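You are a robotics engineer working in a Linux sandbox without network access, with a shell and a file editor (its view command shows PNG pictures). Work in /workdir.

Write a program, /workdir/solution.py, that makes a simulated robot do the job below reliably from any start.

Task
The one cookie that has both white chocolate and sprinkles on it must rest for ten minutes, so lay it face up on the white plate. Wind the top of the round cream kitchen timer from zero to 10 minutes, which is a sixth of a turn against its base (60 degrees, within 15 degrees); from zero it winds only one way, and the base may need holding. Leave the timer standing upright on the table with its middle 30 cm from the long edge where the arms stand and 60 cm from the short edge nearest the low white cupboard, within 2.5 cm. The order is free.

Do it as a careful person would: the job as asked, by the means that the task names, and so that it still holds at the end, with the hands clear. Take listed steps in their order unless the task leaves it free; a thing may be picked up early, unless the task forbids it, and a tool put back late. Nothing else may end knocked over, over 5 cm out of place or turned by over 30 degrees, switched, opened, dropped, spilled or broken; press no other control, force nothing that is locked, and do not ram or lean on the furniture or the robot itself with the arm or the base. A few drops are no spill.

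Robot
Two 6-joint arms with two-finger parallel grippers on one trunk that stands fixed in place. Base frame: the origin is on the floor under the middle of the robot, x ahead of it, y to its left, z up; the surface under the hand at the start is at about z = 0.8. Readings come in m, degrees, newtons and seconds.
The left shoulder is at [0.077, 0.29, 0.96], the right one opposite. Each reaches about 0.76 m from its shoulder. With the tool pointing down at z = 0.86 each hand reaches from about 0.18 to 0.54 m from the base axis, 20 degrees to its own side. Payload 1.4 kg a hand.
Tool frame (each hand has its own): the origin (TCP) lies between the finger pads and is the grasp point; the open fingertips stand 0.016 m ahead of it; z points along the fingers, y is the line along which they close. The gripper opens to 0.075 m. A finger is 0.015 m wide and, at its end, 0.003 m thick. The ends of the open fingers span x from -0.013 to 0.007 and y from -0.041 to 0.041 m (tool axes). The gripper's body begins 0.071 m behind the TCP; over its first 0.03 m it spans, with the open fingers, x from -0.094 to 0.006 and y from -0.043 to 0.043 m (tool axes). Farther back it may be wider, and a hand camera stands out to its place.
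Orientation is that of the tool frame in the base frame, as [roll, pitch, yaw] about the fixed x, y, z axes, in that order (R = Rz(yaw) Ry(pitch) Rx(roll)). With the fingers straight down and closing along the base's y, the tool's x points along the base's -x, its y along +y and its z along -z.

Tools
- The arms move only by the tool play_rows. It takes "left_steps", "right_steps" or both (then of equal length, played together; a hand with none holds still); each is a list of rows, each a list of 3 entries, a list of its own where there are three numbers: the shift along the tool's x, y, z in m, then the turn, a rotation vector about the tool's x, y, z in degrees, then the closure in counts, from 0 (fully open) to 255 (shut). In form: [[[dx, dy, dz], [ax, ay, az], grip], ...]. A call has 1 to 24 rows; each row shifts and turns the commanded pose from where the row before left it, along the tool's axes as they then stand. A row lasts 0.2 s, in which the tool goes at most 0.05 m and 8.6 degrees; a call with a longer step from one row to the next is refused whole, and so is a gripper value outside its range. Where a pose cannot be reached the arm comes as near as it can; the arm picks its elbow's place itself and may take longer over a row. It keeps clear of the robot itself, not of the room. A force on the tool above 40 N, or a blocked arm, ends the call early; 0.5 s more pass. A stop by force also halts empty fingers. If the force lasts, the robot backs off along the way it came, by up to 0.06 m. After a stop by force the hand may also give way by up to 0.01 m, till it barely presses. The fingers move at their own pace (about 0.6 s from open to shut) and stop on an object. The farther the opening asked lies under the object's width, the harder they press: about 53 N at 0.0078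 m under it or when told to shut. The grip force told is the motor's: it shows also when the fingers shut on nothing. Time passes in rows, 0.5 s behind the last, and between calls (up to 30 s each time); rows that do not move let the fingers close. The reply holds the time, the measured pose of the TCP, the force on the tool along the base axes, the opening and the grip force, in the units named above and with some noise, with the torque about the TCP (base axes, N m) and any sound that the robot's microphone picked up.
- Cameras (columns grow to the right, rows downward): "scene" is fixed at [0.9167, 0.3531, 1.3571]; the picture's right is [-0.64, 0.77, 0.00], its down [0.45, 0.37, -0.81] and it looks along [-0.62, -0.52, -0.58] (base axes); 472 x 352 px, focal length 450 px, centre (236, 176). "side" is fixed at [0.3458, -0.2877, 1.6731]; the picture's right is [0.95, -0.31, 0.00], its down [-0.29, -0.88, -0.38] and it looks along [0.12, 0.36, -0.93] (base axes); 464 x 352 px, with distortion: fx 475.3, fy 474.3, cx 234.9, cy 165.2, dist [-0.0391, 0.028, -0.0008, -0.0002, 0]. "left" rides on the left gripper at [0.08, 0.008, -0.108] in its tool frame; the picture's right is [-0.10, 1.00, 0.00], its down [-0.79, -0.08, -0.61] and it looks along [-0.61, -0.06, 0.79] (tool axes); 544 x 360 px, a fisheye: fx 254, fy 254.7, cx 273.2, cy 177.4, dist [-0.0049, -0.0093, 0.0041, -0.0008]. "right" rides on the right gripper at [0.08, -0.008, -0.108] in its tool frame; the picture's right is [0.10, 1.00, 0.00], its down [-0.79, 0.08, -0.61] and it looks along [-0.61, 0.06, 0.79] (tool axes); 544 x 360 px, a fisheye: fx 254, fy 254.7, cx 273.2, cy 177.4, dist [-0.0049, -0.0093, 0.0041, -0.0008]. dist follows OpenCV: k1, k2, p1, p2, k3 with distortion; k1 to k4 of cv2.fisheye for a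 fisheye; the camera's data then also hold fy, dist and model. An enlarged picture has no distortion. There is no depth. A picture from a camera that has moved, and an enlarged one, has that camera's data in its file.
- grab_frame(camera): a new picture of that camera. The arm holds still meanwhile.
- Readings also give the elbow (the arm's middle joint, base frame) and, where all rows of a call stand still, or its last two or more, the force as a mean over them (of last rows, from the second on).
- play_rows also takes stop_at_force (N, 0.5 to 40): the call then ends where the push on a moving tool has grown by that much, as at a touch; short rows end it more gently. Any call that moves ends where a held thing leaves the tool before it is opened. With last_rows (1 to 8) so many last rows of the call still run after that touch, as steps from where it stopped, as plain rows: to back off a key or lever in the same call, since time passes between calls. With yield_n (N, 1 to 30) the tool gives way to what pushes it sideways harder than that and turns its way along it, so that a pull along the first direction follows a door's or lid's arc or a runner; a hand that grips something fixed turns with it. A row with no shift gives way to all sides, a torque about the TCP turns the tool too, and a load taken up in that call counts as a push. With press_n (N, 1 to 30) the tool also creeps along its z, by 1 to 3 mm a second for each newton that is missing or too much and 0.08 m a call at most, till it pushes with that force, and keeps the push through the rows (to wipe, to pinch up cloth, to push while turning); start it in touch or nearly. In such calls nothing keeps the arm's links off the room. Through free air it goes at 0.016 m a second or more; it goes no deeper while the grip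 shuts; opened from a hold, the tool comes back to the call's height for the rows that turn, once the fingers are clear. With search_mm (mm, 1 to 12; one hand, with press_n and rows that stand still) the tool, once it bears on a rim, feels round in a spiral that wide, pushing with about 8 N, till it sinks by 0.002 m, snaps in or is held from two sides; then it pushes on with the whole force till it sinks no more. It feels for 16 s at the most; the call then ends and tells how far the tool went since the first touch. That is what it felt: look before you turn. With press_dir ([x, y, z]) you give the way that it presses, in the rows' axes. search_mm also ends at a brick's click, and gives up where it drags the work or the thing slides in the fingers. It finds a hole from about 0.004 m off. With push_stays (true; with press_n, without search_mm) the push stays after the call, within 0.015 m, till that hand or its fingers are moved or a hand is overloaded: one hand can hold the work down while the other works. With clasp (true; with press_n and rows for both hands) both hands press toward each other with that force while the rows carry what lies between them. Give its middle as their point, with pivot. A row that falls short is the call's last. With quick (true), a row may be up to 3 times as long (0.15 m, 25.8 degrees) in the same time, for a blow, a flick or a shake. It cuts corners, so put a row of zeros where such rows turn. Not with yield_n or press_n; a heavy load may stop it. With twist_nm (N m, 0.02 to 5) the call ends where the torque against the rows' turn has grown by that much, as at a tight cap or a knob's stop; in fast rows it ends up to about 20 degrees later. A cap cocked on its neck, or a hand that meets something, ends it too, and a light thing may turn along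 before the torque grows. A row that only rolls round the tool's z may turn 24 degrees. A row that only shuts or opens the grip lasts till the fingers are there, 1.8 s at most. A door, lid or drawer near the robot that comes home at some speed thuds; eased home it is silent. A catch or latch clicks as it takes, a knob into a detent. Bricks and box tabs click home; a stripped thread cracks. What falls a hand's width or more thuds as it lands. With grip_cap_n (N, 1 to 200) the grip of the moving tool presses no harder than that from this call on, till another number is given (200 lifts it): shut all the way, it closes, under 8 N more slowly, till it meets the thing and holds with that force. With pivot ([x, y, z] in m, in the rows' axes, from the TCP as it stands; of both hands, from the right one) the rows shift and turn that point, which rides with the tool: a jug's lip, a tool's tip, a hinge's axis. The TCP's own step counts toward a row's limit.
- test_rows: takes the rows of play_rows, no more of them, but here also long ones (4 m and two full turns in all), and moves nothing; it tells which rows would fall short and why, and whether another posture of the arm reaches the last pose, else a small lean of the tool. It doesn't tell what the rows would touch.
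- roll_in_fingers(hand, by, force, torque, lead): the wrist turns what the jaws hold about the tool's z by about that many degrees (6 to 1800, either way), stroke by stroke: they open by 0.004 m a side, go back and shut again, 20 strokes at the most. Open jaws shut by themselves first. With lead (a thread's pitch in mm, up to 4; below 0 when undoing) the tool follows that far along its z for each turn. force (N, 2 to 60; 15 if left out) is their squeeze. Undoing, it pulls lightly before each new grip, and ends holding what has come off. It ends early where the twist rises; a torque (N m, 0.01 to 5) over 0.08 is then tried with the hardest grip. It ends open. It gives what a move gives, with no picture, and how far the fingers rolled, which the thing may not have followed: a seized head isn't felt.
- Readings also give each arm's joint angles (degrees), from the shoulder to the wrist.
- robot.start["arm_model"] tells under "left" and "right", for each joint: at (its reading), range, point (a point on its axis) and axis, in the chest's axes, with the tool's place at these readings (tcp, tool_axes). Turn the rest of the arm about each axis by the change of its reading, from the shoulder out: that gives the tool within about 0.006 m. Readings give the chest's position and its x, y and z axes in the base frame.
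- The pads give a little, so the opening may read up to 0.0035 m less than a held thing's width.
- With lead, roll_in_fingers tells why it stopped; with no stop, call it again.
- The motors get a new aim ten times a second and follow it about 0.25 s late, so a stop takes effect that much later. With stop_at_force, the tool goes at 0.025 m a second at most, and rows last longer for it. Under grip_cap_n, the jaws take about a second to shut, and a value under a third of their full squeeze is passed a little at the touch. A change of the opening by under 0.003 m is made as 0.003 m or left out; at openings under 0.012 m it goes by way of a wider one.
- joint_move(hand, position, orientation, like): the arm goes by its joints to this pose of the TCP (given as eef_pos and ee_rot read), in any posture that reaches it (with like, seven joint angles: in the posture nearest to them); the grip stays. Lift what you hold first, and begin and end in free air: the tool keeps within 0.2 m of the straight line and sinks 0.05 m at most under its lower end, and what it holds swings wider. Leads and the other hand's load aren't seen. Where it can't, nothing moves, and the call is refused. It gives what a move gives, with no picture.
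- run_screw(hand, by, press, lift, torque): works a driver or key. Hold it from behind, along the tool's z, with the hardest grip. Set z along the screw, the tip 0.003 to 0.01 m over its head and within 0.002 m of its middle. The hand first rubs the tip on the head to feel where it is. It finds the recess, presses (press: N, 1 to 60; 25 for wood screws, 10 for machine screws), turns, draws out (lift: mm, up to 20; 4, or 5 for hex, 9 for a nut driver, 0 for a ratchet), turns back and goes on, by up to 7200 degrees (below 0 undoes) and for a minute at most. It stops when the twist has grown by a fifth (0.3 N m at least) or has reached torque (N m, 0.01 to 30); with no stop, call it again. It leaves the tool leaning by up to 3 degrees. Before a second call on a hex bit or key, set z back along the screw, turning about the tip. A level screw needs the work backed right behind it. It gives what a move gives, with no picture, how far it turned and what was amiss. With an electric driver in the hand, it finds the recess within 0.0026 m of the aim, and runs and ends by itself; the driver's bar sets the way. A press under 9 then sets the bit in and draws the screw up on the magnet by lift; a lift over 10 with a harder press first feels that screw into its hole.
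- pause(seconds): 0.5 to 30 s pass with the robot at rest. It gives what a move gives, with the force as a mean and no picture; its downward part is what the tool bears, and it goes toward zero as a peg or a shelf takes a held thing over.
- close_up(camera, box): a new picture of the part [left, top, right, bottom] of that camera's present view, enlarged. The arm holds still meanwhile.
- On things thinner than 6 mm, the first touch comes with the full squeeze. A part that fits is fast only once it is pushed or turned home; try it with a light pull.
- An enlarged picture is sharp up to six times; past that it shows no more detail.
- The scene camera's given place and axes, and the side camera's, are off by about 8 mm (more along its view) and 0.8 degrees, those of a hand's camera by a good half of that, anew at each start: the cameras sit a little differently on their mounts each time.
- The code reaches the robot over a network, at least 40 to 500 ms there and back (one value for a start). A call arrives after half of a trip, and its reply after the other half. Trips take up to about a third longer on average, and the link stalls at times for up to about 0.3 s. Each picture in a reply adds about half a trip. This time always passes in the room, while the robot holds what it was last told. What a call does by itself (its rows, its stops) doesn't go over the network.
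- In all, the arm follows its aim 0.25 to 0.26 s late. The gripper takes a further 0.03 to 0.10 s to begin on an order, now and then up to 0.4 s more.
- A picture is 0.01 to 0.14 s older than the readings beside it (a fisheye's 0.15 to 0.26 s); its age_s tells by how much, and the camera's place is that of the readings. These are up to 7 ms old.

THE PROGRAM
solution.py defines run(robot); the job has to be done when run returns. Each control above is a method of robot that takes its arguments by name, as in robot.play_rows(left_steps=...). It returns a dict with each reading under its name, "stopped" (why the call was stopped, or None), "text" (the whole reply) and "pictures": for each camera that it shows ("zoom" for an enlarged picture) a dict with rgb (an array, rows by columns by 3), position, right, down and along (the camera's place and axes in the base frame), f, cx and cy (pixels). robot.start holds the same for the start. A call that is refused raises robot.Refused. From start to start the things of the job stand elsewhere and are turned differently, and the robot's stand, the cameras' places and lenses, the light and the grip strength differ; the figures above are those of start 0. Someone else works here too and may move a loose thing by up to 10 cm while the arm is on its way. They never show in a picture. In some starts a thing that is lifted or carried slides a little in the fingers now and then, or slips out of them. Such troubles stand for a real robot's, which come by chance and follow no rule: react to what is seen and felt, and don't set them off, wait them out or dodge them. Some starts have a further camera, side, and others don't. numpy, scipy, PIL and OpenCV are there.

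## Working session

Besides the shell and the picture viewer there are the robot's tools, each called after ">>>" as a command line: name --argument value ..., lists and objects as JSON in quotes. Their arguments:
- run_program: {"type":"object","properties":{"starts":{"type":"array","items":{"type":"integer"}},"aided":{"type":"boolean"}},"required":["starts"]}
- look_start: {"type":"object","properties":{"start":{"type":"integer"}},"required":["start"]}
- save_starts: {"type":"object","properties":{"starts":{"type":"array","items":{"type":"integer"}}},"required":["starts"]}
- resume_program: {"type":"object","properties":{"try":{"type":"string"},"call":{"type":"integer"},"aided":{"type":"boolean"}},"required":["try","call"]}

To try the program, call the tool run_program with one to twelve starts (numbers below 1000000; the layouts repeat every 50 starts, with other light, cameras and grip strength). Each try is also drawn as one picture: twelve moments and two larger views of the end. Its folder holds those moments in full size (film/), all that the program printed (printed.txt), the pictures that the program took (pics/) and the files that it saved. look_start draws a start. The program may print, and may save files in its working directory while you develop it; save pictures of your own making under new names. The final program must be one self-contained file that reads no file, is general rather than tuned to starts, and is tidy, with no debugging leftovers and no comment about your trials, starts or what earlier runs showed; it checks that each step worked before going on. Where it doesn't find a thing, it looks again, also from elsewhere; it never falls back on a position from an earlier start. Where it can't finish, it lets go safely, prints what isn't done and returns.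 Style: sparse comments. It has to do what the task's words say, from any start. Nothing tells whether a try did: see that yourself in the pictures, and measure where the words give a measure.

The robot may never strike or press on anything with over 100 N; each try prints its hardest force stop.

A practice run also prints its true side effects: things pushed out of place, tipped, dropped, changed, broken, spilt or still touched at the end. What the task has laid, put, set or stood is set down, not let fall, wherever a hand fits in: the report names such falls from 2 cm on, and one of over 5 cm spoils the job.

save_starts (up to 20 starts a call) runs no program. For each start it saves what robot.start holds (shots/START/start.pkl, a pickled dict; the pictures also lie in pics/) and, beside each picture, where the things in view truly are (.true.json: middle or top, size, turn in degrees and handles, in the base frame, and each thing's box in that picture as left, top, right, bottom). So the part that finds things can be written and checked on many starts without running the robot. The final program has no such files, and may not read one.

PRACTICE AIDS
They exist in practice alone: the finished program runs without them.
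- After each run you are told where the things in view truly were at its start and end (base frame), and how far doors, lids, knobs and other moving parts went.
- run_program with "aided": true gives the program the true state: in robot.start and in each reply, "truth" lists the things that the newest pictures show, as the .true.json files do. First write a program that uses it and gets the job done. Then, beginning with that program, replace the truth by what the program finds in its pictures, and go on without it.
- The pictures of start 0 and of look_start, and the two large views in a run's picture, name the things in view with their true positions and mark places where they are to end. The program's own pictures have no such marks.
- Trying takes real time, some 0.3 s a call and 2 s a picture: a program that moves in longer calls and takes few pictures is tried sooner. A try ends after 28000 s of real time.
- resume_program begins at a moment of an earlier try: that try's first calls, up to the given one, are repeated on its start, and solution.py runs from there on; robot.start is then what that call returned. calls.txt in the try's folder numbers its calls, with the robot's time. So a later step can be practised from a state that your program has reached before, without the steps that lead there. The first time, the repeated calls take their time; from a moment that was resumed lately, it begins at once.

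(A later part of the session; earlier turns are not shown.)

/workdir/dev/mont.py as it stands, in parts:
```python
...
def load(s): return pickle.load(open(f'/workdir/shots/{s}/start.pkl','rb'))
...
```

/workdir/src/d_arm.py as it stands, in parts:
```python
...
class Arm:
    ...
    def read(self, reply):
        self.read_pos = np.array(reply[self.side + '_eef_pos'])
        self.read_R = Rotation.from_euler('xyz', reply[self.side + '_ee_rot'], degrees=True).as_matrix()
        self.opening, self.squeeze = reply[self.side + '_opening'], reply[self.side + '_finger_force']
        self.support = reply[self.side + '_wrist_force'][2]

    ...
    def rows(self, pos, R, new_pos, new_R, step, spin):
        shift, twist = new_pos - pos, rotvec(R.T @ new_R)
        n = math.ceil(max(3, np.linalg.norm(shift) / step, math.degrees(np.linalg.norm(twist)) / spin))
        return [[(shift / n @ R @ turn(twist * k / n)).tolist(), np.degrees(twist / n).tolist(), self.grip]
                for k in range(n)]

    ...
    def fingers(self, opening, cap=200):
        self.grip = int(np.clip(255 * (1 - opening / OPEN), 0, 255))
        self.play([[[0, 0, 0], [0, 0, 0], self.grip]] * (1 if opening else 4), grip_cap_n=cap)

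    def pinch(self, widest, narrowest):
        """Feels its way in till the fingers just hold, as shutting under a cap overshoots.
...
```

>>> run_program --starts '[1015,1016,1017,1018,1019,1021,1022,1023,1024,1025,1026,1027]'

```text
start 1015: the program ran to its end; ended at 438 s after 222 calls; force stops 0; side effects: none; picture: runs/089_start1015/film.png
truly, at the start (base frame, m): sprinkled dipped cookie middle [0.452, 0.041, 0.804], turned 116.0 degrees; side plate middle [0.621, -0.141, 0.81], turned 87.0 degrees; dial middle [0.55, 0.033, 0.848], turned to 0.0 degrees (shut 0.0, open 355.0); kitchen timer middle [0.55, 0.033, 0.817], turned 52.0 degrees; pine work table top [0.82, 0.35, 0.8], turned -90.0 degrees; bent silver twist tie middle [0.477, -0.287, 0.801]; gold twist tie middle [0.63, -0.236, 0.801]
truly, at the end (base frame, m): sprinkled dipped cookie middle [0.62, -0.138, 0.81], turned 101.0 degrees; side plate middle [0.621, -0.141, 0.81], turned 87.0 degrees; dial middle [0.582, 0.171, 0.848], turned to 60.5 degrees (shut 0.0, open 355.0); kitchen timer middle [0.582, 0.171, 0.817], turned -29.0 degrees; pine work table top [0.82, 0.35, 0.8], turned -90.0 degrees; bent silver twist tie middle [0.477, -0.287, 0.801]
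truly, parts that move: dial turns from 0 (shut) to 355 (open) degrees: 0 at the start, 0 to 63.1 on the way, 60.5 at the end
Looking again: the timer is no longer where it was.
Done.

start 1016: the program ran to its end; ended at 373 s after 223 calls; force stops 0; side effects: none; picture: runs/089_start1016/film.png
truly, at the start (base frame, m): sprinkled dipped cookie middle [0.403, -0.199, 0.804], turned 85.0 degrees; side plate middle [0.623, -0.118, 0.81], turned -2.0 degrees; dial middle [0.528, 0.02, 0.848], turned to 0.0 degrees (shut 0.0, open 355.0); kitchen timer middle [0.528, 0.02, 0.817], turned -13.0 degrees; pine work table top [0.77, 0.3, 0.8], turned -90.0 degrees; bent silver twist tie middle [0.427, -0.337, 0.801]; gold twist tie middle [0.58, -0.286, 0.801]; pink twist tie middle [0.58, -0.307, 0.801]; small steel spoon middle [0.656, 0.174, 0.805], turned -102.0 degrees; small glass bowl of sprinkles middle [0.613, 0.327, 0.815], turned -90.0 degrees; cream gift card middle [0.58, -0.375, 0.8], turned -4.0 degrees; near right dipped cookie middle [0.665, 0.26, 0.804], turned -90.0 degrees; sheet of baking paper middle [0.67, 0.294, 0.8], its own corners [[0.527, 0.373, 0.8], [0.528, 0.214, 0.8], [0.813, 0.215, 0.8], [0.812, 0.374, 0.8]], 100% lying open
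truly, at the end (base frame, m): sprinkled dipped cookie middle [0.627, -0.118, 0.81], turned 87.0 degrees; side plate middle [0.623, -0.118, 0.81], turned -2.0 degrees; dial middle [0.532, 0.116, 0.848], turned to 62.6 degrees (shut 0.0, open 355.0); kitchen timer middle [0.532, 0.116, 0.817], turned -60.0 degrees; pine work table top [0.77, 0.3, 0.8], turned -90.0 degrees; bent silver twist tie middle [0.427, -0.337, 0.801]; cream gift card middle [0.58, -0.375, 0.8], turned -4.0 degrees; pink twist tie middle [0.58, -0.307, 0.801]; gold twist tie middle [0.58, -0.286, 0.801]; pen middle [0.6, -0.45, 0.805], turned -2.0 degrees; stirring spoon middle [0.525, 0.63, 0.807], turned -82.0 degrees; small glass bowl of sprinkles middle [0.613, 0.327, 0.815], turned -90.0 degrees
truly, parts that move: dial turns from 0 (shut) to 355 (open) degrees: 0 at the start, 0 to 64.8 on the way, 62.6 at the end
Looking again: the timer is no longer where it was.
Done.

start 1017: the program ran to its end; ended at 379 s after 210 calls; force stops 0; side effects: none; picture: runs/089_start1017/film.png
truly, at the start (base frame, m): sprinkled dipped cookie middle [0.336, 0.053, 0.804], turned -148.0 degrees; side plate middle [0.585, -0.065, 0.81], turned 173.0 degrees; dial middle [0.627, 0.097, 0.848], turned to 0.0 degrees (shut 0.0, open 355.0); kitchen timer middle [0.627, 0.097, 0.817], turned -95.0 degrees; pine work table top [0.72, 0.4, 0.8], turned -90.0 degrees; bent silver twist tie middle [0.377, -0.237, 0.801]; small steel spoon middle [0.606, 0.274, 0.805], turned -102.0 degrees; gold twist tie middle [0.53, -0.186, 0.801]; small glass bowl of sprinkles middle [0.563, 0.427, 0.815], turned -90.0 degrees; pink twist tie middle [0.53, -0.207, 0.801]; near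 right dipped cookie middle [0.615, 0.36, 0.804], turned -90.0 degrees; sheet of baking paper middle [0.62, 0.394, 0.8], its own corners [[0.477, 0.473, 0.8], [0.478, 0.314, 0.8], [0.763, 0.315, 0.8], [0.762, 0.474, 0.8]], 100% lying open; cream gift card middle [0.53, -0.275, 0.8], turned -4.0 degrees; far right dipped cookie middle [0.68, 0.351, 0.804], turned -90.0 degrees; far left dipped cookie middle [0.685, 0.414, 0.804], turned -90.0 degrees; pen middle [0.55, -0.35, 0.805], turned -2.0 degrees
truly, at the end (base frame, m): sprinkled dipped cookie middle [0.587, -0.065, 0.81], turned -155.0 degrees; side plate middle [0.585, -0.065, 0.81], turned 173.0 degrees; dial middle [0.485, 0.219, 0.848], turned to 61.0 degrees (shut 0.0, open 355.0); kitchen timer middle [0.485, 0.219, 0.817], turned -86.0 degrees; pine work table top [0.72, 0.4, 0.8], turned -90.0 degrees; bent silver twist tie middle [0.377, -0.237, 0.801]; pen middle [0.55, -0.35, 0.805], turned -2.0 degrees; cream gift card middle [0.53, -0.275, 0.8], turned -4.0 degrees; small glass bowl of sprinkles middle [0.563, 0.427, 0.815], turned -90.0 degrees; pink twist tie middle [0.53, -0.207, 0.801]; gold twist tie middle [0.53, -0.186, 0.801]; near right dipped cookie middle [0.615, 0.36, 0.804], turned -90.0 degrees; small steel spoon middle [0.606, 0.274, 0.805], turned -102.0 degrees; sheet of baking paper middle [0.62, 0.394, 0.8], its own corners [[0.477, 0.473, 0.8], [0.478, 0.314, 0.8], [0.763, 0.315, 0.8], [0.762, 0.474, 0.8]], 100% lying open
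truly, parts that move: dial turns from 0 (shut) to 355 (open) degrees: 0 at the start, 0 to 62.9 on the way, 61 at the end
Done.

start 1018: the program ran to its end; ended at 572 s after 272 calls; force stops 0; side effects: none; picture: runs/089_start1018/film.png
truly, at the start (base frame, m): sprinkled dipped cookie middle [0.37, -0.018, 0.804], turned -164.0 degrees; side plate middle [0.597, -0.162, 0.81], turned 51.0 degrees; dial middle [0.663, 0.017, 0.848], turned to 0.0 degrees (shut 0.0, open 355.0); kitchen timer middle [0.663, 0.017, 0.817], turned -140.0 degrees; pine work table top [0.77, 0.3, 0.8], turned -90.0 degrees; bent silver twist tie middle [0.427, -0.337, 0.801]; gold twist tie middle [0.58, -0.286, 0.801]; pink twist tie middle [0.58, -0.306, 0.801]; cream gift card middle [0.58, -0.375, 0.8], turned -4.0 degrees
truly, at the end (base frame, m): sprinkled dipped cookie middle [0.598, -0.16, 0.81], turned -172.0 degrees; side plate middle [0.597, -0.162, 0.81], turned 51.0 degrees; dial middle [0.532, 0.119, 0.848], turned to 62.3 degrees (shut 0.0, open 355.0); kitchen timer middle [0.532, 0.119, 0.817], turned -151.0 degrees; pine work table top [0.77, 0.3, 0.8], turned -90.0 degrees; bent silver twist tie middle [0.427, -0.337, 0.801]; cream gift card middle [0.58, -0.375, 0.8], turned -4.0 degrees; pink twist tie middle [0.58, -0.306, 0.801]; gold twist tie middle [0.58, -0.286, 0.801]; stirring spoon middle [0.525, 0.63, 0.807], turned -82.0 degrees; pen middle [0.6, -0.45, 0.805], turned -2.0 degrees; small glass bowl of sprinkles middle [0.613, 0.327, 0.815], turned -90.0 degrees
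truly, parts that move: dial turns from 0 (shut) to 355 (open) degrees: 0 at the start, 0 to 64.6 on the way, 62.3 at the end; peg jaw turns from 0 (shut) to 14 (open) degrees: -0 at the start, -0 to -0 on the way, -0 at the end
Looking again: the timer is no longer where it was.
Done.

start 1019: the program ran to its end; ended at 442 s after 212 calls; force stops 0; side effects: none; picture: runs/089_start1019/film.png
truly, at the start (base frame, m): sprinkled dipped cookie middle [0.326, -0.095, 0.804], turned -168.0 degrees; side plate middle [0.544, -0.16, 0.81], turned 164.0 degrees; dial middle [0.624, 0.043, 0.848], turned to 0.0 degrees (shut 0.0, open 355.0); kitchen timer middle [0.624, 0.043, 0.817], turned -57.0 degrees; bent silver twist tie middle [0.377, -0.337, 0.801]; gold twist tie middle [0.53, -0.286, 0.801]; pink twist tie middle [0.53, -0.307, 0.801]; cream gift card middle [0.53, -0.375, 0.8], turned -4.0 degrees; small steel spoon middle [0.606, 0.174, 0.805], turned -102.0 degrees; pen middle [0.55, -0.45, 0.805], turned -2.0 degrees; small glass bowl of sprinkles middle [0.563, 0.327, 0.815], turned -90.0 degrees; near right dipped cookie middle [0.615, 0.26, 0.804], turned -90.0 degrees
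truly, at the end (base frame, m): sprinkled dipped cookie middle [0.538, -0.157, 0.81], turned -178.0 degrees; side plate middle [0.544, -0.16, 0.81], turned 164.0 degrees; dial middle [0.487, 0.124, 0.848], turned to 61.5 degrees (shut 0.0, open 355.0); kitchen timer middle [0.487, 0.124, 0.817], turned -66.0 degrees; pine work table top [0.72, 0.3, 0.8], turned -90.0 degrees; bent silver twist tie middle [0.377, -0.337, 0.801]; cream gift card middle [0.53, -0.375, 0.8], turned -4.0 degrees; pink twist tie middle [0.53, -0.307, 0.801]; gold twist tie middle [0.53, -0.286, 0.801]; pen middle [0.55, -0.45, 0.805], turned -2.0 degrees; stirring spoon middle [0.475, 0.63, 0.807], turned -82.0 degrees; small glass bowl of sprinkles middle [0.563, 0.327, 0.815], turned -90.0 degrees
truly, parts that move: dial turns from 0 (shut) to 355 (open) degrees: 0 at the start, 0 to 64.1 on the way, 61.5 at the end
Looking again: the left arm was stopped: stopped in row 4 (left hand): the held thing left the tool; the commanded pose is now the measured one.
Done.

start 1021: the program ran to its end; ended at 464 s after 254 calls; force stops 0; side effects: none; picture: runs/089_start1021/film.png
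truly, at the start (base frame, m): sprinkled dipped cookie middle [0.399, -0.014, 0.804], turned 118.0 degrees; side plate middle [0.588, -0.136, 0.81], turned -70.0 degrees; dial middle [0.525, 0.035, 0.848], turned to 0.0 degrees (shut 0.0, open 355.0); kitchen timer middle [0.525, 0.035, 0.817], turned 79.0 degrees; pine work table top [0.77, 0.3, 0.8], turned -90.0 degrees; bent silver twist tie middle [0.427, -0.337, 0.801]; gold twist tie middle [0.58, -0.286, 0.801]; pink twist tie middle [0.58, -0.307, 0.801]; cream gift card middle [0.58, -0.375, 0.8], turned -4.0 degrees; small glass bowl of sprinkles middle [0.613, 0.327, 0.815], turned -90.0 degrees; small steel spoon middle [0.656, 0.174, 0.805], turned -102.0 degrees; near right dipped cookie middle [0.665, 0.26, 0.804], turned -90.0 degrees; sheet of baking paper middle [0.67, 0.294, 0.8], its own corners [[0.527, 0.373, 0.8], [0.528, 0.214, 0.8], [0.813, 0.215, 0.8], [0.812, 0.374, 0.8]], 100% lying open
truly, at the end (base frame, m): sprinkled dipped cookie middle [0.586, -0.125, 0.81], turned 105.0 degrees; side plate middle [0.588, -0.136, 0.81], turned -70.0 degrees; dial middle [0.528, 0.119, 0.848], turned to 62.6 degrees (shut 0.0, open 355.0); kitchen timer middle [0.528, 0.119, 0.817], turned -161.0 degrees; pine work table top [0.77, 0.3, 0.8], turned -90.0 degrees; bent silver twist tie middle [0.427, -0.337, 0.801]; cream gift card middle [0.58, -0.375, 0.8], turned -4.0 degrees; pink twist tie middle [0.58, -0.307, 0.801]; gold twist tie middle [0.58, -0.286, 0.801]; stirring spoon middle [0.525, 0.63, 0.807], turned -82.0 degrees; pen middle [0.6, -0.45, 0.805], turned -2.0 degrees; small glass bowl of sprinkles middle [0.613, 0.327, 0.815], turned -90.0 degrees
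truly, parts that move: dial turns from 0 (shut) to 355 (open) degrees: 0 at the start, 0 to 64.8 on the way, 62.6 at the end
Looking again: the timer is no longer where it was.
Done.

start 1022: the program ran to its end; ended at 491 s after 250 calls; force stops 0; side effects: none; picture: runs/089_start1022/film.png
truly, at the start (base frame, m): sprinkled dipped cookie middle [0.476, -0.036, 0.804], turned 54.0 degrees; side plate middle [0.68, -0.14, 0.81], turned -90.0 degrees; dial middle [0.639, 0.018, 0.848], turned to 0.0 degrees (shut 0.0, open 355.0); kitchen timer middle [0.639, 0.018, 0.817], turned -151.0 degrees; pine work table top [0.82, 0.35, 0.8], turned -90.0 degrees; bent silver twist tie middle [0.477, -0.287, 0.801]; gold twist tie middle [0.63, -0.236, 0.801]; pink twist tie middle [0.63, -0.257, 0.801]
truly, at the end (base frame, m): sprinkled dipped cookie middle [0.69, -0.14, 0.81], turned 46.0 degrees; side plate middle [0.68, -0.14, 0.81], turned -90.0 degrees; dial middle [0.582, 0.162, 0.848], turned to 61.5 degrees (shut 0.0, open 355.0); kitchen timer middle [0.582, 0.162, 0.817], turned -139.0 degrees; pine work table top [0.82, 0.35, 0.8], turned -90.0 degrees; bent silver twist tie middle [0.477, -0.287, 0.801]; cream gift card middle [0.63, -0.325, 0.8], turned -4.0 degrees
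truly, parts that move: dial turns from 0 (shut) to 355 (open) degrees: 0 at the start, 0 to 63.8 on the way, 61.5 at the end; peg jaw turns from 0 (shut) to 14 (open) degrees: -0 at the start, -0 to -0 on the way, -0 at the end; peg jaw turns from 0 (shut) to 14 (open) degrees: -0 at the start, -0 to -0 on the way, -0 at the end
Looking again: the cookie is no longer where it was.
Done.

start 1023: the program ran to its end; ended at 469 s after 307 calls; force stops 0; side effects: none; picture: runs/089_start1023/film.png
truly, at the start (base frame, m): sprinkled dipped cookie middle [0.495, -0.137, 0.804], turned 52.0 degrees; side plate middle [0.653, -0.106, 0.81], turned -96.0 degrees; dial middle [0.493, 0.106, 0.848], turned to 0.0 degrees (shut 0.0, open 355.0); kitchen timer middle [0.493, 0.106, 0.817], turned -76.0 degrees; pine work table top [0.77, 0.35, 0.8], turned -90.0 degrees; bent silver twist tie middle [0.427, -0.287, 0.801]; pen middle [0.6, -0.4, 0.805], turned -2.0 degrees; cream gift card middle [0.58, -0.325, 0.8], turned -4.0 degrees; pink twist tie middle [0.58, -0.257, 0.801]; small steel spoon middle [0.656, 0.224, 0.805], turned -102.0 degrees; gold twist tie middle [0.58, -0.236, 0.801]; small glass bowl of sprinkles middle [0.613, 0.377, 0.815], turned -90.0 degrees; near right dipped cookie middle [0.665, 0.31, 0.804], turned -90.0 degrees
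truly, at the end (base frame, m): sprinkled dipped cookie middle [0.657, -0.104, 0.81], turned 80.0 degrees; side plate middle [0.653, -0.106, 0.81], turned -96.0 degrees; dial middle [0.533, 0.169, 0.848], turned to 62.2 degrees (shut 0.0, open 355.0); kitchen timer middle [0.533, 0.169, 0.817], turned -65.0 degrees; pine work table top [0.77, 0.35, 0.8], turned -90.0 degrees; bent silver twist tie middle [0.427, -0.287, 0.801]; cream gift card middle [0.58, -0.325, 0.8], turned -4.0 degrees; pen middle [0.6, -0.4, 0.805], turned -2.0 degrees; pink twist tie middle [0.58, -0.257, 0.801]; gold twist tie middle [0.58, -0.236, 0.801]; small glass bowl of sprinkles middle [0.613, 0.377, 0.815], turned -90.0 degrees
truly, parts that move: dial turns from 0 (shut) to 355 (open) degrees: 0 at the start, 0 to 64.5 on the way, 62.2 at the end; peg jaw turns from 0 (shut) to 14 (open) degrees: -0 at the start, -0 to -0 on the way, -0 at the end
Looking again: the timer is no longer where it was.
Looking again: the fingers did not close on the cookie.
Done.

start 1024: the program ran to its end; ended at 409 s after 197 calls; force stops 0; side effects: none; picture: runs/089_start1024/film.png
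truly, at the start (base frame, m): sprinkled dipped cookie middle [0.402, 0.049, 0.804], turned -154.0 degrees; side plate middle [0.573, -0.037, 0.81], turned -77.0 degrees; dial middle [0.552, 0.128, 0.848], turned to 0.0 degrees (shut 0.0, open 355.0); kitchen timer middle [0.552, 0.128, 0.817], turned 54.0 degrees; pine work table top [0.72, 0.4, 0.8], turned -90.0 degrees; bent silver twist tie middle [0.377, -0.237, 0.801]; gold twist tie middle [0.53, -0.186, 0.801]; pink twist tie middle [0.53, -0.207, 0.801]; small steel spoon middle [0.606, 0.274, 0.805], turned -102.0 degrees; small glass bowl of sprinkles middle [0.563, 0.427, 0.815], turned -90.0 degrees; near right dipped cookie middle [0.615, 0.36, 0.804], turned -90.0 degrees; cream gift card middle [0.53, -0.275, 0.8], turned -4.0 degrees; sheet of baking paper middle [0.62, 0.394, 0.8], its own corners [[0.477, 0.473, 0.8], [0.478, 0.314, 0.8], [0.763, 0.315, 0.8], [0.762, 0.474, 0.8]], 100% lying open; far right dipped cookie middle [0.68, 0.351, 0.804], turned -90.0 degrees
truly, at the end (base frame, m): sprinkled dipped cookie middle [0.582, -0.038, 0.81], turned -149.0 degrees; side plate middle [0.573, -0.037, 0.81], turned -77.0 degrees; dial middle [0.483, 0.222, 0.848], turned to 60.3 degrees (shut 0.0, open 355.0); kitchen timer middle [0.483, 0.222, 0.817], turned -40.0 degrees; pine work table top [0.72, 0.4, 0.8], turned -90.0 degrees; bent silver twist tie middle [0.377, -0.237, 0.801]; pen middle [0.55, -0.35, 0.805], turned -2.0 degrees; small glass bowl of sprinkles middle [0.563, 0.427, 0.815], turned -90.0 degrees; cream gift card middle [0.53, -0.275, 0.8], turned -4.0 degrees; pink twist tie middle [0.53, -0.207, 0.801]; gold twist tie middle [0.53, -0.186, 0.801]; near right dipped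 cookie middle [0.615, 0.36, 0.804], turned -90.0 degrees; small steel spoon middle [0.606, 0.274, 0.805], turned -102.0 degrees; sheet of baking paper middle [0.62, 0.394, 0.8], its own corners [[0.477, 0.473, 0.8], [0.478, 0.314, 0.8], [0.763, 0.315, 0.8], [0.762, 0.474, 0.8]], 100% lying open
truly, parts that move: dial turns from 0 (shut) to 355 (open) degrees: 0 at the start, 0 to 63.2 on the way, 60.3 at the end
Looking again: the timer is no longer where it was.
Done.

start 1025: the program ran to its end; ended at 328 s after 187 calls; force stops 0; side effects: none; picture: runs/089_start1025/film.png
truly, at the start (base frame, m): sprinkled dipped cookie middle [0.418, -0.081, 0.804], turned 142.0 degrees; side plate middle [0.661, -0.129, 0.81], turned 83.0 degrees; dial middle [0.574, 0.025, 0.848], turned to 0.0 degrees (shut 0.0, open 355.0); kitchen timer middle [0.574, 0.025, 0.817], turned 58.0 degrees; pine work table top [0.82, 0.35, 0.8], turned -90.0 degrees; bent silver twist tie middle [0.477, -0.287, 0.801]; gold twist tie middle [0.63, -0.236, 0.801]; pink twist tie middle [0.63, -0.257, 0.801]; cream gift card middle [0.63, -0.325, 0.8], turned -4.0 degrees
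truly, at the end (base frame, m): sprinkled dipped cookie middle [0.676, -0.119, 0.81], turned 126.0 degrees; side plate middle [0.661, -0.129, 0.81], turned 83.0 degrees; dial middle [0.581, 0.169, 0.848], turned to 61.4 degrees (shut 0.0, open 355.0); kitchen timer middle [0.581, 0.169, 0.817], turned -29.0 degrees; pine work table top [0.82, 0.35, 0.8], turned -90.0 degrees; bent silver twist tie middle [0.477, -0.287, 0.801]
truly, parts that move: dial turns from 0 (shut) to 355 (open) degrees: 0 at the start, 0 to 63.9 on the way, 61.4 at the end
Done.

start 1026: the program ran to its end; ended at 310 s after 180 calls; force stops 0; side effects: none; picture: runs/089_start1026/film.png
truly, at the start (base frame, m): sprinkled dipped cookie middle [0.48, -0.165, 0.804], turned -20.0 degrees; side plate middle [0.689, -0.172, 0.81], turned 19.0 degrees; dial middle [0.583, -0.006, 0.848], turned to 0.0 degrees (shut 0.0, open 355.0); kitchen timer middle [0.583, -0.006, 0.817], turned -166.0 degrees; pine work table top [0.82, 0.3, 0.8], turned -90.0 degrees; bent silver twist tie middle [0.477, -0.337, 0.801]; gold twist tie middle [0.63, -0.286, 0.801]; pink twist tie middle [0.63, -0.307, 0.801]; cream gift card middle [0.63, -0.375, 0.8], turned -4.0 degrees; pen middle [0.65, -0.45, 0.805], turned -2.0 degrees
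truly, at the end (base frame, m): sprinkled dipped cookie middle [0.688, -0.169, 0.81], turned -27.0 degrees; side plate middle [0.689, -0.172, 0.81], turned 20.0 degrees; dial middle [0.587, 0.12, 0.848], turned to 61.8 degrees (shut 0.0, open 355.0); kitchen timer middle [0.587, 0.12, 0.817], turned -156.0 degrees; pine work table top [0.82, 0.3, 0.8], turned -90.0 degrees; bent silver twist tie middle [0.477, -0.337, 0.801]; cream gift card middle [0.63, -0.375, 0.8], turned -4.0 degrees; pink twist tie middle [0.63, -0.307, 0.801]
truly, parts that move: dial turns from 0 (shut) to 355 (open) degrees: 0 at the start, 0 to 63.8 on the way, 61.8 at the end; peg jaw turns from 0 (shut) to 14 (open) degrees: -0 at the start, -0 to -0 on the way, -0 at the end
Done.

start 1027: the program ran to its end; ended at 393 s after 208 calls; force stops 0; side effects: none; picture: runs/089_start1027/film.png
truly, at the start (base frame, m): sprinkled dipped cookie middle [0.397, -0.145, 0.804], turned 102.0 degrees; side plate middle [0.696, -0.158, 0.81], turned 1.0 degrees; dial middle [0.605, -0.019, 0.848], turned to 0.0 degrees (shut 0.0, open 355.0); kitchen timer middle [0.605, -0.019, 0.817], turned -81.0 degrees; pine work table top [0.82, 0.3, 0.8], turned -90.0 degrees; bent silver twist tie middle [0.477, -0.337, 0.801]; gold twist tie middle [0.63, -0.286, 0.801]; pink twist tie middle [0.63, -0.307, 0.801]; cream gift card middle [0.63, -0.375, 0.8], turned -4.0 degrees
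truly, at the end (base frame, m): sprinkled dipped cookie middle [0.697, -0.161, 0.81], turned 89.0 degrees; side plate middle [0.696, -0.158, 0.81], turned 1.0 degrees; dial middle [0.586, 0.118, 0.848], turned to 62.0 degrees (shut 0.0, open 355.0); kitchen timer middle [0.586, 0.118, 0.817], turned -71.0 degrees; pine work table top [0.82, 0.3, 0.8], turned -90.0 degrees; bent silver twist tie middle [0.477, -0.337, 0.801]
truly, parts that move: dial turns from 0 (shut) to 355 (open) degrees: 0 at the start, 0 to 64.5 on the way, 62 at the end
Done.
```

```bash
cd /workdir && cat dev/steps.py | head -30; python dev/steps.py 089 | cut -c1-400; grep -n -i -E "pinch|take_cookie|Setback|touch_down" runs/089_start1023/trace.txt | cut -c1-220 | head -30
```

```text
import sys,glob,re
for p in sorted(glob.glob(f'runs/{sys.argv[1]}*/trace.txt')):
    out=[]
    for l in open(p):
        m=re.match(r'\s*(\d+)\s+\S+ ( *)(\w+)\((.*)',l)
        if not m: continue
        k,ind,n,rest=m.groups()
        nums=lambda s:'(%s)'%','.join(str(round(float(x))) for x in re.findall(r'-?\d+\.\d+',s)[:2])
        if n=='survey': out.append('goal'+nums(rest.split('goal')[-1]))
        if n in('find_timer','find_cookie','find_plate') and ind:
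            r=n[5].upper()+(nums(rest.split('->')[1]) if '->' in rest else '?')
            last=[o for o in out if o[0]==r[0] and o[1] in '(?']
            if not last or last[-1]!=r: out.append(r)
        if n in('carry_timer','lay_cookie','wind','range_cookie','slide_cookie'): out.append(f'{k}:{n.split("_")[0]}'+('!'+('slip' if 'left the tool' in rest or 'was stopped' in rest else rest.split("('")[1][:28].strip()) if '!!' in rest else ''))
        if n=='read_dial': out.append('read'+rest.split('wound')[-1].strip()[:4])
    print(p[5:-10],' '.join(out))
089_start1015 goal(582,170) P(622,-139) T(553,33) C? C(451,42) 34:carry!the timer is no longer where T(630,74) C(452,41) 56:carry T(585,170) 103:lay C(621,-137) 181:wind read2 read62 T(586,170) C(622,-136)
089_start1016 goal(526,114) P(622,-119) T(526,19) C(397,-199) 27:carry!the timer is no longer where T(571,92) 49:carry T(530,115) 95:lay C(620,-119) 183:wind read0 read64
089_start1017 goal(482,220) P(584,-68) T? C(337,53) T(628,96) 55:carry T(489,218) 102:lay C(586,-69) 169:wind read1 read62 T(489,219)
089_start1018 goal(528,121) P(598,-160) T(662,18) C(367,-19) 28:carry!the timer is no longer where T? T(686,106) 74:carry T(536,115) 121:carry T(531,120) 169:lay C(596,-160) 232:wind read0 read64 T(531,119) C(595,-159)
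089_start1019 goal(486,124) P(544,-155) T(625,43) C(328,-92) 31:carry!slip T(560,69) C(330,-94) 65:carry T(488,124) 109:lay C(539,-156) 173:wind read0 read62
089_start1021 goal(525,119) P(583,-135) T(523,36) C(394,-12) 27:carry T(525,119) 73:lay C(580,-123) 151:wind!the timer is no longer where read0 T(471,124) 174:carry T(525,120) 214:wind read0 read64 T(526,120)
089_start1022 goal(576,165) P(678,-147) T(637,14) C(473,-36) 27:carry P(678,-141) T(585,162) C(474,-37) 79:carry P(678,-147) T(579,162) C(473,-36) 120:lay!the cookie is no longer wher C(520,15) 140:lay C(686,-143) 209:wind read1 read63 T(580,161) C(686,-142)
089_start1023 goal(531,168) P(656,-104) T(495,105) C(498,-136) 27:carry!the timer is no longer where T(542,57) 42:carry P(656,-110) T(534,168) 85:lay!the fingers did not close on P(656,-104) 191:lay C(659,-104) 268:wind read0 read63 P(656,-110)
089_start1024 goal(490,221) P(579,-39) T(560,128) C(410,48) 27:carry!the timer is no longer where T(537,183) 42:carry T(489,222) 85:lay C(588,-40) 159:wind read1 read61 T(491,221) C(587,-39)
089_start1025 goal(578,167) P(660,-129) T(573,23) C(408,-80) 27:carry T(580,167) 74:lay C(669,-121) 147:wind read1 read62 C(668,-121)
089_start1026 goal(582,120) P(689,-176) T(585,-6) C(483,-166) 27:carry T(590,119) 76:lay C(693,-175) 136:wind read0 read63 T(590,120)
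089_start1027 goal(581,121) P(699,-160) T(607,-19) C(398,-144) 29:carry T(587,118) 82:lay C(697,-159) 167:wind read0 read64 T(587,119)
27: 27  25.9 carry_timer() !! Setback('the timer is no longer where it was')
28: 27  25.9   take_timer(W(left c0.0 [495.1, 105.3, 843.0] h-24 t22)) !! Setback('the timer is no longer where it was')
37: 34  77.9     meet_timer(left) !! Setback('the timer is no longer where it was')
94: 70 142.0   touch_down(left, [526.4, 169.8, 859.5], R(h-15.6 t30.0 r0.0))
118: 85 162.5 lay_cookie() !! Setback('the fingers did not close on the cookie')
119: 85 162.5   take_cookie(W(right c0.4 [498.0, -135.5, 800.0] h21 t46)) !! Setback('the fingers did not close on the cookie')
133: 98 190.9     touch_down(right, [490.9, -138.7, 814.7], R(h20.6 t46.0 r-0.0))
142:106 203.4     pinch(right, 0.058, 0.047)
219:182 281.6 touch_down(right, [492.7, -138.2, 800.0], R(h20.5 t46.8 r-0.1))
237:191 291.5   take_cookie(W(right c0.6 [498.0, -135.5, 800.0] h-9 t46)) -> [497.7, -137.3, 800.0]
251:204 320.1     touch_down(right, [490.1, -136.0, 814.7], R(h-9.4 t46.0 r0.0))
261:213 333.7     pinch(right, 0.058, 0.047)
303:252 374.6   touch_down(right, [648.6, -106.1, 819.7], R(h18.2 t46.0 r0.0))
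```

```bash
cd /workdir && sed -n 142,222p runs/089_start1023/trace.txt | cut -c1-170 | awk 'NR<40 || NR>70'; sed -n 261,290p runs/089_start1023/trace.txt | cut -c1-170; cat dev/trace.py | head -60
```

```text
106 203.4     pinch(right, 0.058, 0.047)
106 203.4       fingers(right, 0.066) @ ([492.1, -137.9, 815.2] R(h20.5 t46.7 r-0.1)) o66.1/0.0 f[-3.2, -1.7, 2.6]
107 204.4       fingers(right, 0.061) @ ([492.2, -137.9, 815.3] R(h20.5 t46.7 r-0.1)) o61.9/0.1 f[-2.0, -2.4, 1.7]
108 205.4       fingers(right, 0.060) @ ([492.3, -137.9, 815.2] R(h20.5 t46.7 r-0.1)) o59.2/0.5 f[-3.6, -1.2, 2.2]
109 206.7       fingers(right, 0.065) @ ([492.6, -137.9, 815.7] R(h20.5 t46.8 r-0.1)) o65.1/0.0 f[0.9, -0.2, 0.7]
110 207.9       fingers(right, 0.061) @ ([492.7, -138.1, 815.7] R(h20.5 t46.8 r-0.1)) o60.9/0.0 f[0.3, -0.2, -1.3]
111 209.2       fingers(right, 0.059) @ ([492.7, -138.2, 815.7] R(h20.5 t46.8 r-0.1)) o58.1/0.0 f[0.6, -0.9, 0.7]
112 210.0       fingers(right, 0.064) @ ([492.8, -138.3, 815.7] R(h20.5 t46.8 r-0.1)) o64.0/0.1 f[-0.2, 0.7, 0.6]
113 210.8       fingers(right, 0.060) @ ([492.6, -137.9, 815.6] R(h20.5 t46.8 r-0.1)) o59.8/0.2 f[0.4, -0.4, -0.1]
114 211.6       fingers(right, 0.058) @ ([492.7, -138.1, 815.7] R(h20.5 t46.8 r-0.1)) o57.0/0.0 f[0.0, -0.2, 0.8]
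115 212.4       fingers(right, 0.063) @ ([492.7, -138.2, 815.7] R(h20.5 t46.8 r-0.1)) o63.0/0.0 f[-0.3, -0.1, -0.6]
116 213.2       fingers(right, 0.059) @ ([492.8, -138.3, 815.7] R(h20.5 t46.8 r-0.1)) o59.2/0.0 f[-0.4, 0.9, -0.6]
117 214.5       fingers(right, 0.057) @ ([492.6, -137.9, 815.6] R(h20.5 t46.8 r-0.1)) o56.0/0.0 f[0.1, -0.7, 1.0]
118 215.3       fingers(right, 0.062) @ ([492.7, -138.1, 815.7] R(h20.5 t46.8 r-0.1)) o63.0/0.0 f[0.3, 0.0, -0.1]
119 216.1       fingers(right, 0.058) @ ([492.7, -138.2, 815.7] R(h20.5 t46.8 r-0.1)) o59.2/0.2 f[0.2, -0.1, 0.7]
120 216.9       fingers(right, 0.057) @ ([492.8, -138.3, 815.7] R(h20.5 t46.8 r-0.1)) o56.0/0.1 f[-0.1, 0.0, -0.2]
121 217.7       fingers(right, 0.062) @ ([492.6, -137.9, 815.6] R(h20.5 t46.8 r-0.1)) o63.0/0.1 f[-0.6, 0.5, 0.2]
122 218.5       fingers(right, 0.058) @ ([492.7, -138.1, 815.7] R(h20.5 t46.8 r-0.1)) o59.2/0.1 f[1.1, -0.3, -0.2]
123 219.5       fingers(right, 0.057) @ ([492.7, -138.2, 815.6] R(h20.5 t46.8 r-0.1)) o56.0/0.1 f[0.0, -0.6, 0.1]
124 220.3       fingers(right, 0.062) @ ([492.8, -138.3, 815.7] R(h20.5 t46.8 r-0.1)) o63.0/0.0 f[-0.7, 0.1, -0.7]
125 221.3       fingers(right, 0.058) @ ([492.6, -137.8, 815.6] R(h20.5 t46.8 r-0.1)) o59.2/0.1 f[-0.1, -0.3, 0.9]
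126 222.3       fingers(right, 0.057) @ ([492.7, -138.0, 815.7] R(h20.5 t46.8 r-0.1)) o56.0/0.1 f[1.0, -0.1, 0.2]
127 223.6       fingers(right, 0.062) @ ([492.7, -138.2, 815.7] R(h20.5 t46.8 r-0.1)) o63.0/0.0 f[0.3, 0.6, 0.0]
128 224.4       fingers(right, 0.058) @ ([492.8, -138.2, 815.7] R(h20.5 t46.8 r-0.1)) o59.2/0.0 f[0.4, 0.7, -0.4]
129 225.4       fingers(right, 0.057) @ ([492.6, -137.8, 815.6] R(h20.5 t46.8 r-0.1)) o56.0/0.0 f[0.0, -0.9, 0.2]
130 226.2       fingers(right, 0.062) @ ([492.7, -138.0, 815.7] R(h20.5 t46.8 r-0.1)) o63.0/0.1 f[0.6, -0.5, -0.6]
131 227.0       fingers(right, 0.058) @ ([492.7, -138.2, 815.6] R(h20.5 t46.8 r-0.1)) o59.2/0.0 f[0.2, -1.3, 1.0]
132 227.8       fingers(right, 0.057) @ ([492.8, -138.2, 815.7] R(h20.5 t46.8 r-0.1)) o56.0/0.0 f[1.2, -0.3, 0.4]
133 229.1       fingers(right, 0.062) @ ([492.6, -137.8, 815.6] R(h20.5 t46.8 r-0.1)) o63.0/0.0 f[-0.7, 0.9, -0.7]
134 230.1       fingers(right, 0.058) @ ([492.7, -138.0, 815.7] R(h20.5 t46.8 r-0.1)) o59.2/0.1 f[0.1, -0.6, -0.2]
135 231.1       fingers(right, 0.057) @ ([492.7, -138.1, 815.7] R(h20.5 t46.8 r-0.1)) o56.0/0.0 f[-0.2, 0.1, 0.2]
136 231.9       fingers(right, 0.062) @ ([492.7, -138.2, 815.6] R(h20.5 t46.8 r-0.1)) o63.0/0.0 f[0.1, 0.2, 1.0]
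137 232.9       fingers(right, 0.058) @ ([492.8, -138.3, 815.7] R(h20.5 t46.8 r-0.1)) o59.2/0.1 f[-0.3, 1.0, -0.2]
138 233.9       fingers(right, 0.057) @ ([492.6, -137.8, 815.6] R(h20.5 t46.8 r-0.1)) o56.0/0.0 f[0.0, -0.3, 0.3]
139 235.2       fingers(right, 0.062) @ ([492.7, -138.0, 815.7] R(h20.5 t46.8 r-0.1)) o63.0/0.2 f[0.4, -0.3, 0.7]
140 236.2       fingers(right, 0.058) @ ([492.7, -138.1, 815.7] R(h20.5 t46.8 r-0.1)) o59.2/0.1 f[-0.4, -0.5, 0.4]
141 237.4       fingers(right, 0.057) @ ([492.7, -138.2, 815.7] R(h20.5 t46.8 r-0.1)) o56.0/0.1 f[0.5, -1.3, 0.0]
142 238.7       fingers(right, 0.062) @ ([492.8, -138.3, 815.7] R(h20.5 t46.8 r-0.1)) o63.0/0.0 f[-0.2, -0.3, 1.6]
143 239.7       fingers(right, 0.058) @ ([492.6, -137.8, 815.6] R(h20.5 t46.8 r-0.1)) o59.2/0.0 f[0.1, 0.5, 0.0]
175 273.4       fingers(right, 0.062) @ ([492.5, -137.7, 815.6] R(h20.5 t46.8 r-0.1)) o63.0/0.1 f[-0.1, -0.8, 0.4]
176 274.4       fingers(right, 0.058) @ ([492.6, -137.9, 815.7] R(h20.5 t46.8 r-0.1)) o59.2/0.0 f[0.1, -0.4, 0.1]
177 275.4       fingers(right, 0.057) @ ([492.7, -138.1, 815.7] R(h20.5 t46.8 r-0.1)) o56.0/0.1 f[0.6, -0.8, -0.7]
178 276.8       fingers(right, 0.062) @ ([492.7, -138.1, 815.7] R(h20.5 t46.8 r-0.1)) o63.0/0.0 f[-0.7, -0.4, 0.1]
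179 277.7       fingers(right, 0.058) @ ([492.7, -138.2, 815.7] R(h20.5 t46.8 r-0.1)) o59.2/0.1 f[-0.1, 0.0, 0.5]
180 278.7       fingers(right, 0.057) @ ([492.7, -138.2, 815.7] R(h20.5 t46.8 r-0.1)) o56.0/0.1 f[0.5, -0.5, -0.1]
181 280.1 park(left)
182 281.6 touch_down(right, [492.7, -138.2, 800.0], R(h20.5 t46.8 r-0.1))
182 281.6   move(right, [492.7, -138.2, 810.7], R(h20.5 t46.8 r-0.1)) @ ([492.3, -137.3, 815.2] R(h20.6 t46.8 r-0.1)) o56.0/0.1 f[-3.8, -1.9, 5.8]
183 282.8   move(right, [492.7, -138.2, 810.2], R(h20.5 t46.8 r-0.1)) @ ([493.9, -138.3, 814.6] R(h20.4 t47.0 r-0.1)) o56.0/0.2 f[-5.0, -1.1, 9.5]
184 284.0   move(right, [493.9, -138.3, 823.6], R(h20.4 t47.0 r-0.1), 0.010) @ ([493.9, -138.2, 815.3] R(h20.4 t47.0 r-0.1)) o56.0/0.1 f[-3.0, -1.3, 2.4]
213 333.7     pinch(right, 0.058, 0.047)
213 333.7       fingers(right, 0.066) @ ([490.0, -136.4, 815.0] R(h-9.5 t46.2 r0.1)) o66.1/0.2 f[-4.0, -1.0, 3.2]
214 334.7       fingers(right, 0.061) @ ([490.0, -136.9, 814.8] R(h-9.6 t46.3 r-0.1)) o61.9/0.8 f[-4.3, -2.3, 4.0]
215 335.5       fingers(right, 0.060) @ ([490.2, -136.7, 814.9] R(h-9.6 t46.3 r-0.1)) o59.2/0.2 f[-5.2, -3.1, 4.0]
216 336.8       fingers(right, 0.065) @ ([490.3, -135.9, 815.8] R(h-9.5 t46.4 r-0.1)) o65.1/0.2 f[1.2, 0.0, -0.2]
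217 338.0       fingers(right, 0.061) @ ([490.4, -136.1, 815.8] R(h-9.5 t46.4 r-0.1)) o61.2/0.1 f[0.6, 0.7, 0.8]
218 338.8       fingers(right, 0.059) @ ([490.3, -135.9, 815.8] R(h-9.5 t46.4 r-0.1)) o58.1/0.1 f[-0.3, 2.5, 0.5]
219 339.6       fingers(right, 0.064) @ ([490.3, -136.2, 815.8] R(h-9.5 t46.4 r-0.1)) o65.1/0.1 f[-0.2, -0.7, 0.4]
220 340.6       fingers(right, 0.060) @ ([490.2, -135.9, 815.7] R(h-9.5 t46.4 r-0.1)) o61.2/0.0 f[-0.2, 0.3, 1.1]
221 341.6       fingers(right, 0.059) @ ([490.3, -136.2, 815.7] R(h-9.5 t46.4 r-0.1)) o58.1/0.0 f[1.6, 0.3, 0.7]
222 342.9       fingers(right, 0.064) @ ([490.1, -135.9, 815.7] R(h-9.5 t46.4 r-0.1)) o65.1/0.1 f[0.1, 1.0, 0.4]
223 343.9       fingers(right, 0.060) @ ([490.2, -136.2, 815.7] R(h-9.5 t46.4 r-0.1)) o61.2/0.1 f[0.5, 0.7, 0.7]
224 344.9       fingers(right, 0.059) @ ([490.1, -135.9, 815.6] R(h-9.5 t46.4 r-0.1)) o58.1/0.1 f[0.7, 0.0, -0.4]
225 345.7       fingers(right, 0.064) @ ([490.2, -136.3, 815.6] R(h-9.5 t46.4 r-0.1)) o65.1/0.1 f[0.6, 1.0, 0.3]
226 346.7       fingers(right, 0.060) @ ([490.1, -136.0, 815.6] R(h-9.5 t46.4 r-0.1)) o61.2/0.1 f[0.2, 0.2, 0.6]
227 347.6       fingers(right, 0.059) @ ([490.2, -136.3, 815.6] R(h-9.5 t46.4 r-0.1)) o58.1/0.1 f[0.8, 0.2, 0.8]
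228 348.5       fingers(right, 0.064) @ ([490.1, -136.0, 815.5] R(h-9.5 t46.4 r-0.1)) o65.1/0.1 f[-0.2, -0.6, 0.4]
229 349.4       fingers(right, 0.060) @ ([490.2, -136.4, 815.5] R(h-9.5 t46.4 r-0.1)) o60.9/0.0 f[0.5, 0.6, 1.1]
230 350.4       fingers(right, 0.059) @ ([490.1, -136.2, 815.5] R(h-9.6 t46.4 r-0.1)) o58.1/0.0 f[1.0, 0.1, 0.2]
231 351.8       fingers(right, 0.064) @ ([490.0, -136.1, 815.5] R(h-9.5 t46.4 r-0.1)) o64.0/0.0 f[-0.6, -0.2, 0.8]
232 352.8       fingers(right, 0.060) @ ([490.1, -135.9, 815.6] R(h-9.5 t46.5 r-0.1)) o59.8/0.1 f[0.6, 0.8, 0.1]
233 354.1       fingers(right, 0.058) @ ([490.3, -136.3, 815.6] R(h-9.5 t46.5 r-0.1)) o57.0/0.1 f[0.5, 0.5, 1.4]
234 355.4       fingers(right, 0.063) @ ([490.2, -136.0, 815.6] R(h-9.5 t46.4 r-0.1)) o63.0/0.0 f[-0.4, 0.6, -0.9]
235 356.4       fingers(right, 0.059) @ ([490.2, -136.4, 815.5] R(h-9.5 t46.4 r-0.1)) o59.2/0.1 f[0.8, 0.6, -0.4]
236 357.7       fingers(right, 0.057) @ ([490.2, -136.3, 815.5] R(h-9.6 t46.5 r-0.1)) o56.0/0.0 f[-1.1, 0.2, 0.2]
237 359.0       fingers(right, 0.062) @ ([490.1, -136.1, 815.5] R(h-9.6 t46.5 r-0.1)) o63.0/0.1 f[-0.4, 0.2, 0.0]
238 359.8       fingers(right, 0.058) @ ([490.1, -136.0, 815.5] R(h-9.6 t46.5 r-0.1)) o58.1/0.0 f[0.2, -0.4, -0.3]
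239 360.8       fingers(right, 0.056) @ ([490.3, -135.9, 815.7] R(h-9.5 t46.5 r-0.1)) o54.9/0.1 f[0.0, -0.2, 0.4]
240 362.1       fingers(right, 0.061) @ ([490.4, -136.3, 815.7] R(h-9.6 t46.5 r-0.1)) o60.9/0.0 f[1.3, 0.5, 1.2]
241 362.9       fingers(right, 0.057) @ ([490.4, -136.0, 815.6] R(h-9.6 t46.5 r-0.1)) o57.0/0.1 f[0.1, 1.5, 0.2]


import pickle, time, functools, traceback
LOG, LINES = [], []
class Rec:
    def __init__(self, robot):
        self._r = robot; self.start = robot.start; self.Refused = robot.Refused; self.t = 0; LOG.append(('start', {}, robot.start))
    def __getattr__(self, name):
        f = getattr(self._r, name)
        def g(**kw):
            r = f(**kw); LOG.append((name, kw, r)); CLOCK[0] = r.get('time_s', CLOCK[0])
            if r.get('heard'): LINES.append('HEARD %s' % r['heard']); print('heard', r['heard'], len(LOG) - 1)
            return r
        return g
CLOCK = [0]; DEPTH = [0]; VIEWS = {}
def _s(x):
    if isinstance(x, View): return 'V%d' % _keep(x)
    if isinstance(x, Arm): return x.side
    if isinstance(x, Way): return 'W(%s c%.1f %s h%.0f t%.0f)' % (x.arm.side, x.cost, _s(x.spot), x.heading, x.tilt)
    if isinstance(x, np.ndarray) and x.shape == (3, 3): return 'R(h%.1f t%.1f r%.1f)' % (azimuth(x[:, 1]) - 90, math.degrees(math.acos(-x[2, 2])), math.degrees(math.asin(x[2, 1])))
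    if isinstance(x, np.ndarray): return str((x * 1000).round(1).tolist()) if x.size < 7 else 'arr'
    if isinstance(x, (float, np.floating)): return '%.3f' % x
    if isinstance(x, (list, tuple)): return '(' + ' '.join(_s(y) for y in x[:6]) + ')'
    return 'f' if callable(x) else str(x)
def _keep(v):
    VIEWS.setdefault(id(v), (len(VIEWS), v)); return VIEWS[id(v)][0]
def _trace(owner, name, post=None):
    f = owner[name] if isinstance(owner, dict) else getattr(owner, name)
    @functools.wraps(f)
    def g(*a, **k):
        at = len(LINES); LINES.append('%3d %5.1f %s%s(%s)' % (len(LOG), CLOCK[0], '  ' * DEPTH[0], name, ', '.join(_s(x) for x in a if not isinstance(x, Job)))); DEPTH[0] += 1
        try:
            r = f(*a, **k); LINES[at] += ('' if r is None else ' -> ' + _s(r)) + (' ' + post(*a) if post else ''); return r
        except Exception as e:
            LINES[at] += ' !! %r' % e; raise
        finally: DEPTH[0] -= 1
    if isinstance(owner, dict): owner[name] = g
    else: setattr(owner, name, g)
_pose = lambda a, *_: '@ %s o%.1f/%.1f f%s' % (_s(a.pose()), a.opening * 1000, a.squeeze, LOG[-1][2].get(a.side + '_wrist_force'))
for _n in ('move', 'fingers', 'bear_down'): _trace(Arm, _n, _pose)
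for _n in ('settle', 'glide', 'touch_down', 'park', 'pinch'): _trace(Arm, _n)
_trace(Arm, 'find_mount', lambda a, v: _s(a.mount))
_trace(Job, 'survey', lambda j: 'goal %s offs %s' % (_s(j.goal), [np.degrees(a.offsets).round(1).tolist() for a in j.arms]))
_trace(Job, 'read_dial', lambda j: 'zero %s wound %s' % (j.zero, j.wound))
_trace(Job, 'look', lambda j, a: 'err ' + _s(a.error()[3:]) + ' rest ' + _s(a.rest[3:]) + ' n%d' % len(a.samples))
for _n in ('meet_timer', 'sight_timer', 'find_timer', 'find_plate', 'sight_plate', 'sight_cookie', 'find_cookie', 'find_things', 'take_cookie', 'range_cookie', 'slide_cookie', 'take_timer', 'carry_timer', 'lay_cookie', 'twist_dial', 'wind'): _trace(Job, _n)
for _n in ('fit_timer', 'find_mark'): _trace(globals(), _n)
_run = run
def run(robot):
    try: _run(Rec(robot))
    finally:
        open('trace.txt', 'w').write('\n'.join(LINES) + '\n')
        pickle.dump(LOG, open('log.pkl', 'wb')); pickle.dump({k: v.__dict__ for k, v in VIEWS.values()}, open('views.pkl', 'wb'))
```

```bash
cd /workdir && cat > dev/t_land.py <<'EOF'
import glob,pickle,sys,re
import numpy as np
offs=[];rows=[]
for p in sorted(glob.glob('runs/08[3-9]*/trace.txt')+glob.glob('runs/076*/trace.txt')+glob.glob('runs/09*/trace.txt')):
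    L=open(p).read().split('\n')
    idx=[i for i,l in enumerate(L) if ' pinch(' in l]
    if not idx: continue
    log=pickle.load(open(p.replace('trace.txt','log.pkl'),'rb'))
    for i in idx:
        side=re.search(r'pinch\((\w+)',L[i]).group(1)
        ks=[]
        for l in L[i+1:]:
            if 'fingers(' not in l: break
            ks.append(int(l.split()[0]))
        seq=[]
        for k in ks:
            name,kw,r=log[k]
            g=kw[side+'_steps'][0][2]
            seq.append((75*(1-g/255),r[side+'_opening']*1000,r[side+'_finger_force']))
        seq=np.array(seq)
        ups=[j for j in range(len(seq)-1) if j==0 or seq[j,0]>seq[j-1,0]+1]
        o=[seq[j+1,1]-seq[j+1,0] for j in ups]
        offs+=o
        rows.append((p[5:-10],len(ups),len(seq),seq[-1,1],seq[:,2].max(),np.mean(o),np.std(o)))
        if len(sys.argv)>1 and sys.argv[1] in p: print(seq.round(2).tolist())
n=np.array([r[1] for r in rows]); print(len(rows),'pinches; rounds',np.bincount(n))
print('landing-asked',np.percentile(offs,[0,5,25,50,75,95,100]).round(2))
print('max force',np.percentile([r[4] for r in rows],[0,25,50,75,95,100]))
print('per pinch mean',np.percentile([r[5] for r in rows],[0,5,25,50,75,95,100]).round(2),'std',np.percentile([r[6] for r in rows],[0,25,50,75,100]).round(2))
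for r in rows:
    if r[1]>11: print(r)
EOF
python dev/t_land.py
```

```text
75 pinches; rounds [ 0  0  0  0  1 14 10 10  8 10  8  4  3  3  2  0  0  0  1  0  0  0  0  0
  0  1]
landing-asked [-0.69 -0.52 -0.38 -0.21  0.4   0.63  0.81]
max force [0.5 3.2 3.5 4.1 4.8 5.2]
per pinch mean [-0.32 -0.28 -0.17 -0.11 -0.03  0.14  0.55] std [0.09 0.3  0.35 0.4  0.53]
('076_start155', 12, 36, np.float64(51.7), np.float64(4.7), np.float64(-0.03872549019607874), np.float64(0.3448371758036315))
('076_start160', 14, 42, np.float64(53.5), np.float64(3.0), np.float64(0.20588235294117954), np.float64(0.4014432686860105))
('083_start225', 18, 54, np.float64(54.699999999999996), np.float64(3.5), np.float64(0.24771241830065527), np.float64(0.4263968333288287))
('083_start287', 12, 36, np.float64(48.0), np.float64(1.9), np.float64(-0.2843137254901939), np.float64(0.27138983283959756))
('087_start212', 13, 39, np.float64(53.0), np.float64(4.8), np.float64(0.12579185520361919), np.float64(0.3473274400433569))
('088_start1005', 13, 39, np.float64(51.7), np.float64(3.2), np.float64(0.034389140271495276), np.float64(0.39161320942527034))
('088_start1009', 12, 36, np.float64(52.5), np.float64(4.0), np.float64(0.11617647058823503), np.float64(0.47792156822522164))
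('089_start1016', 14, 41, np.float64(52.8), np.float64(2.6), np.float64(0.036554621848738734), np.float64(0.4065405609999506))
('089_start1023', 25, 75, np.float64(56.0), np.float64(0.5), np.float64(0.5529411764705895), np.float64(0.3040806667697144))
('089_start1027', 13, 39, np.float64(51.9), np.float64(4.2), np.float64(-0.018099547511311605), np.float64(0.39133862891766585))
```

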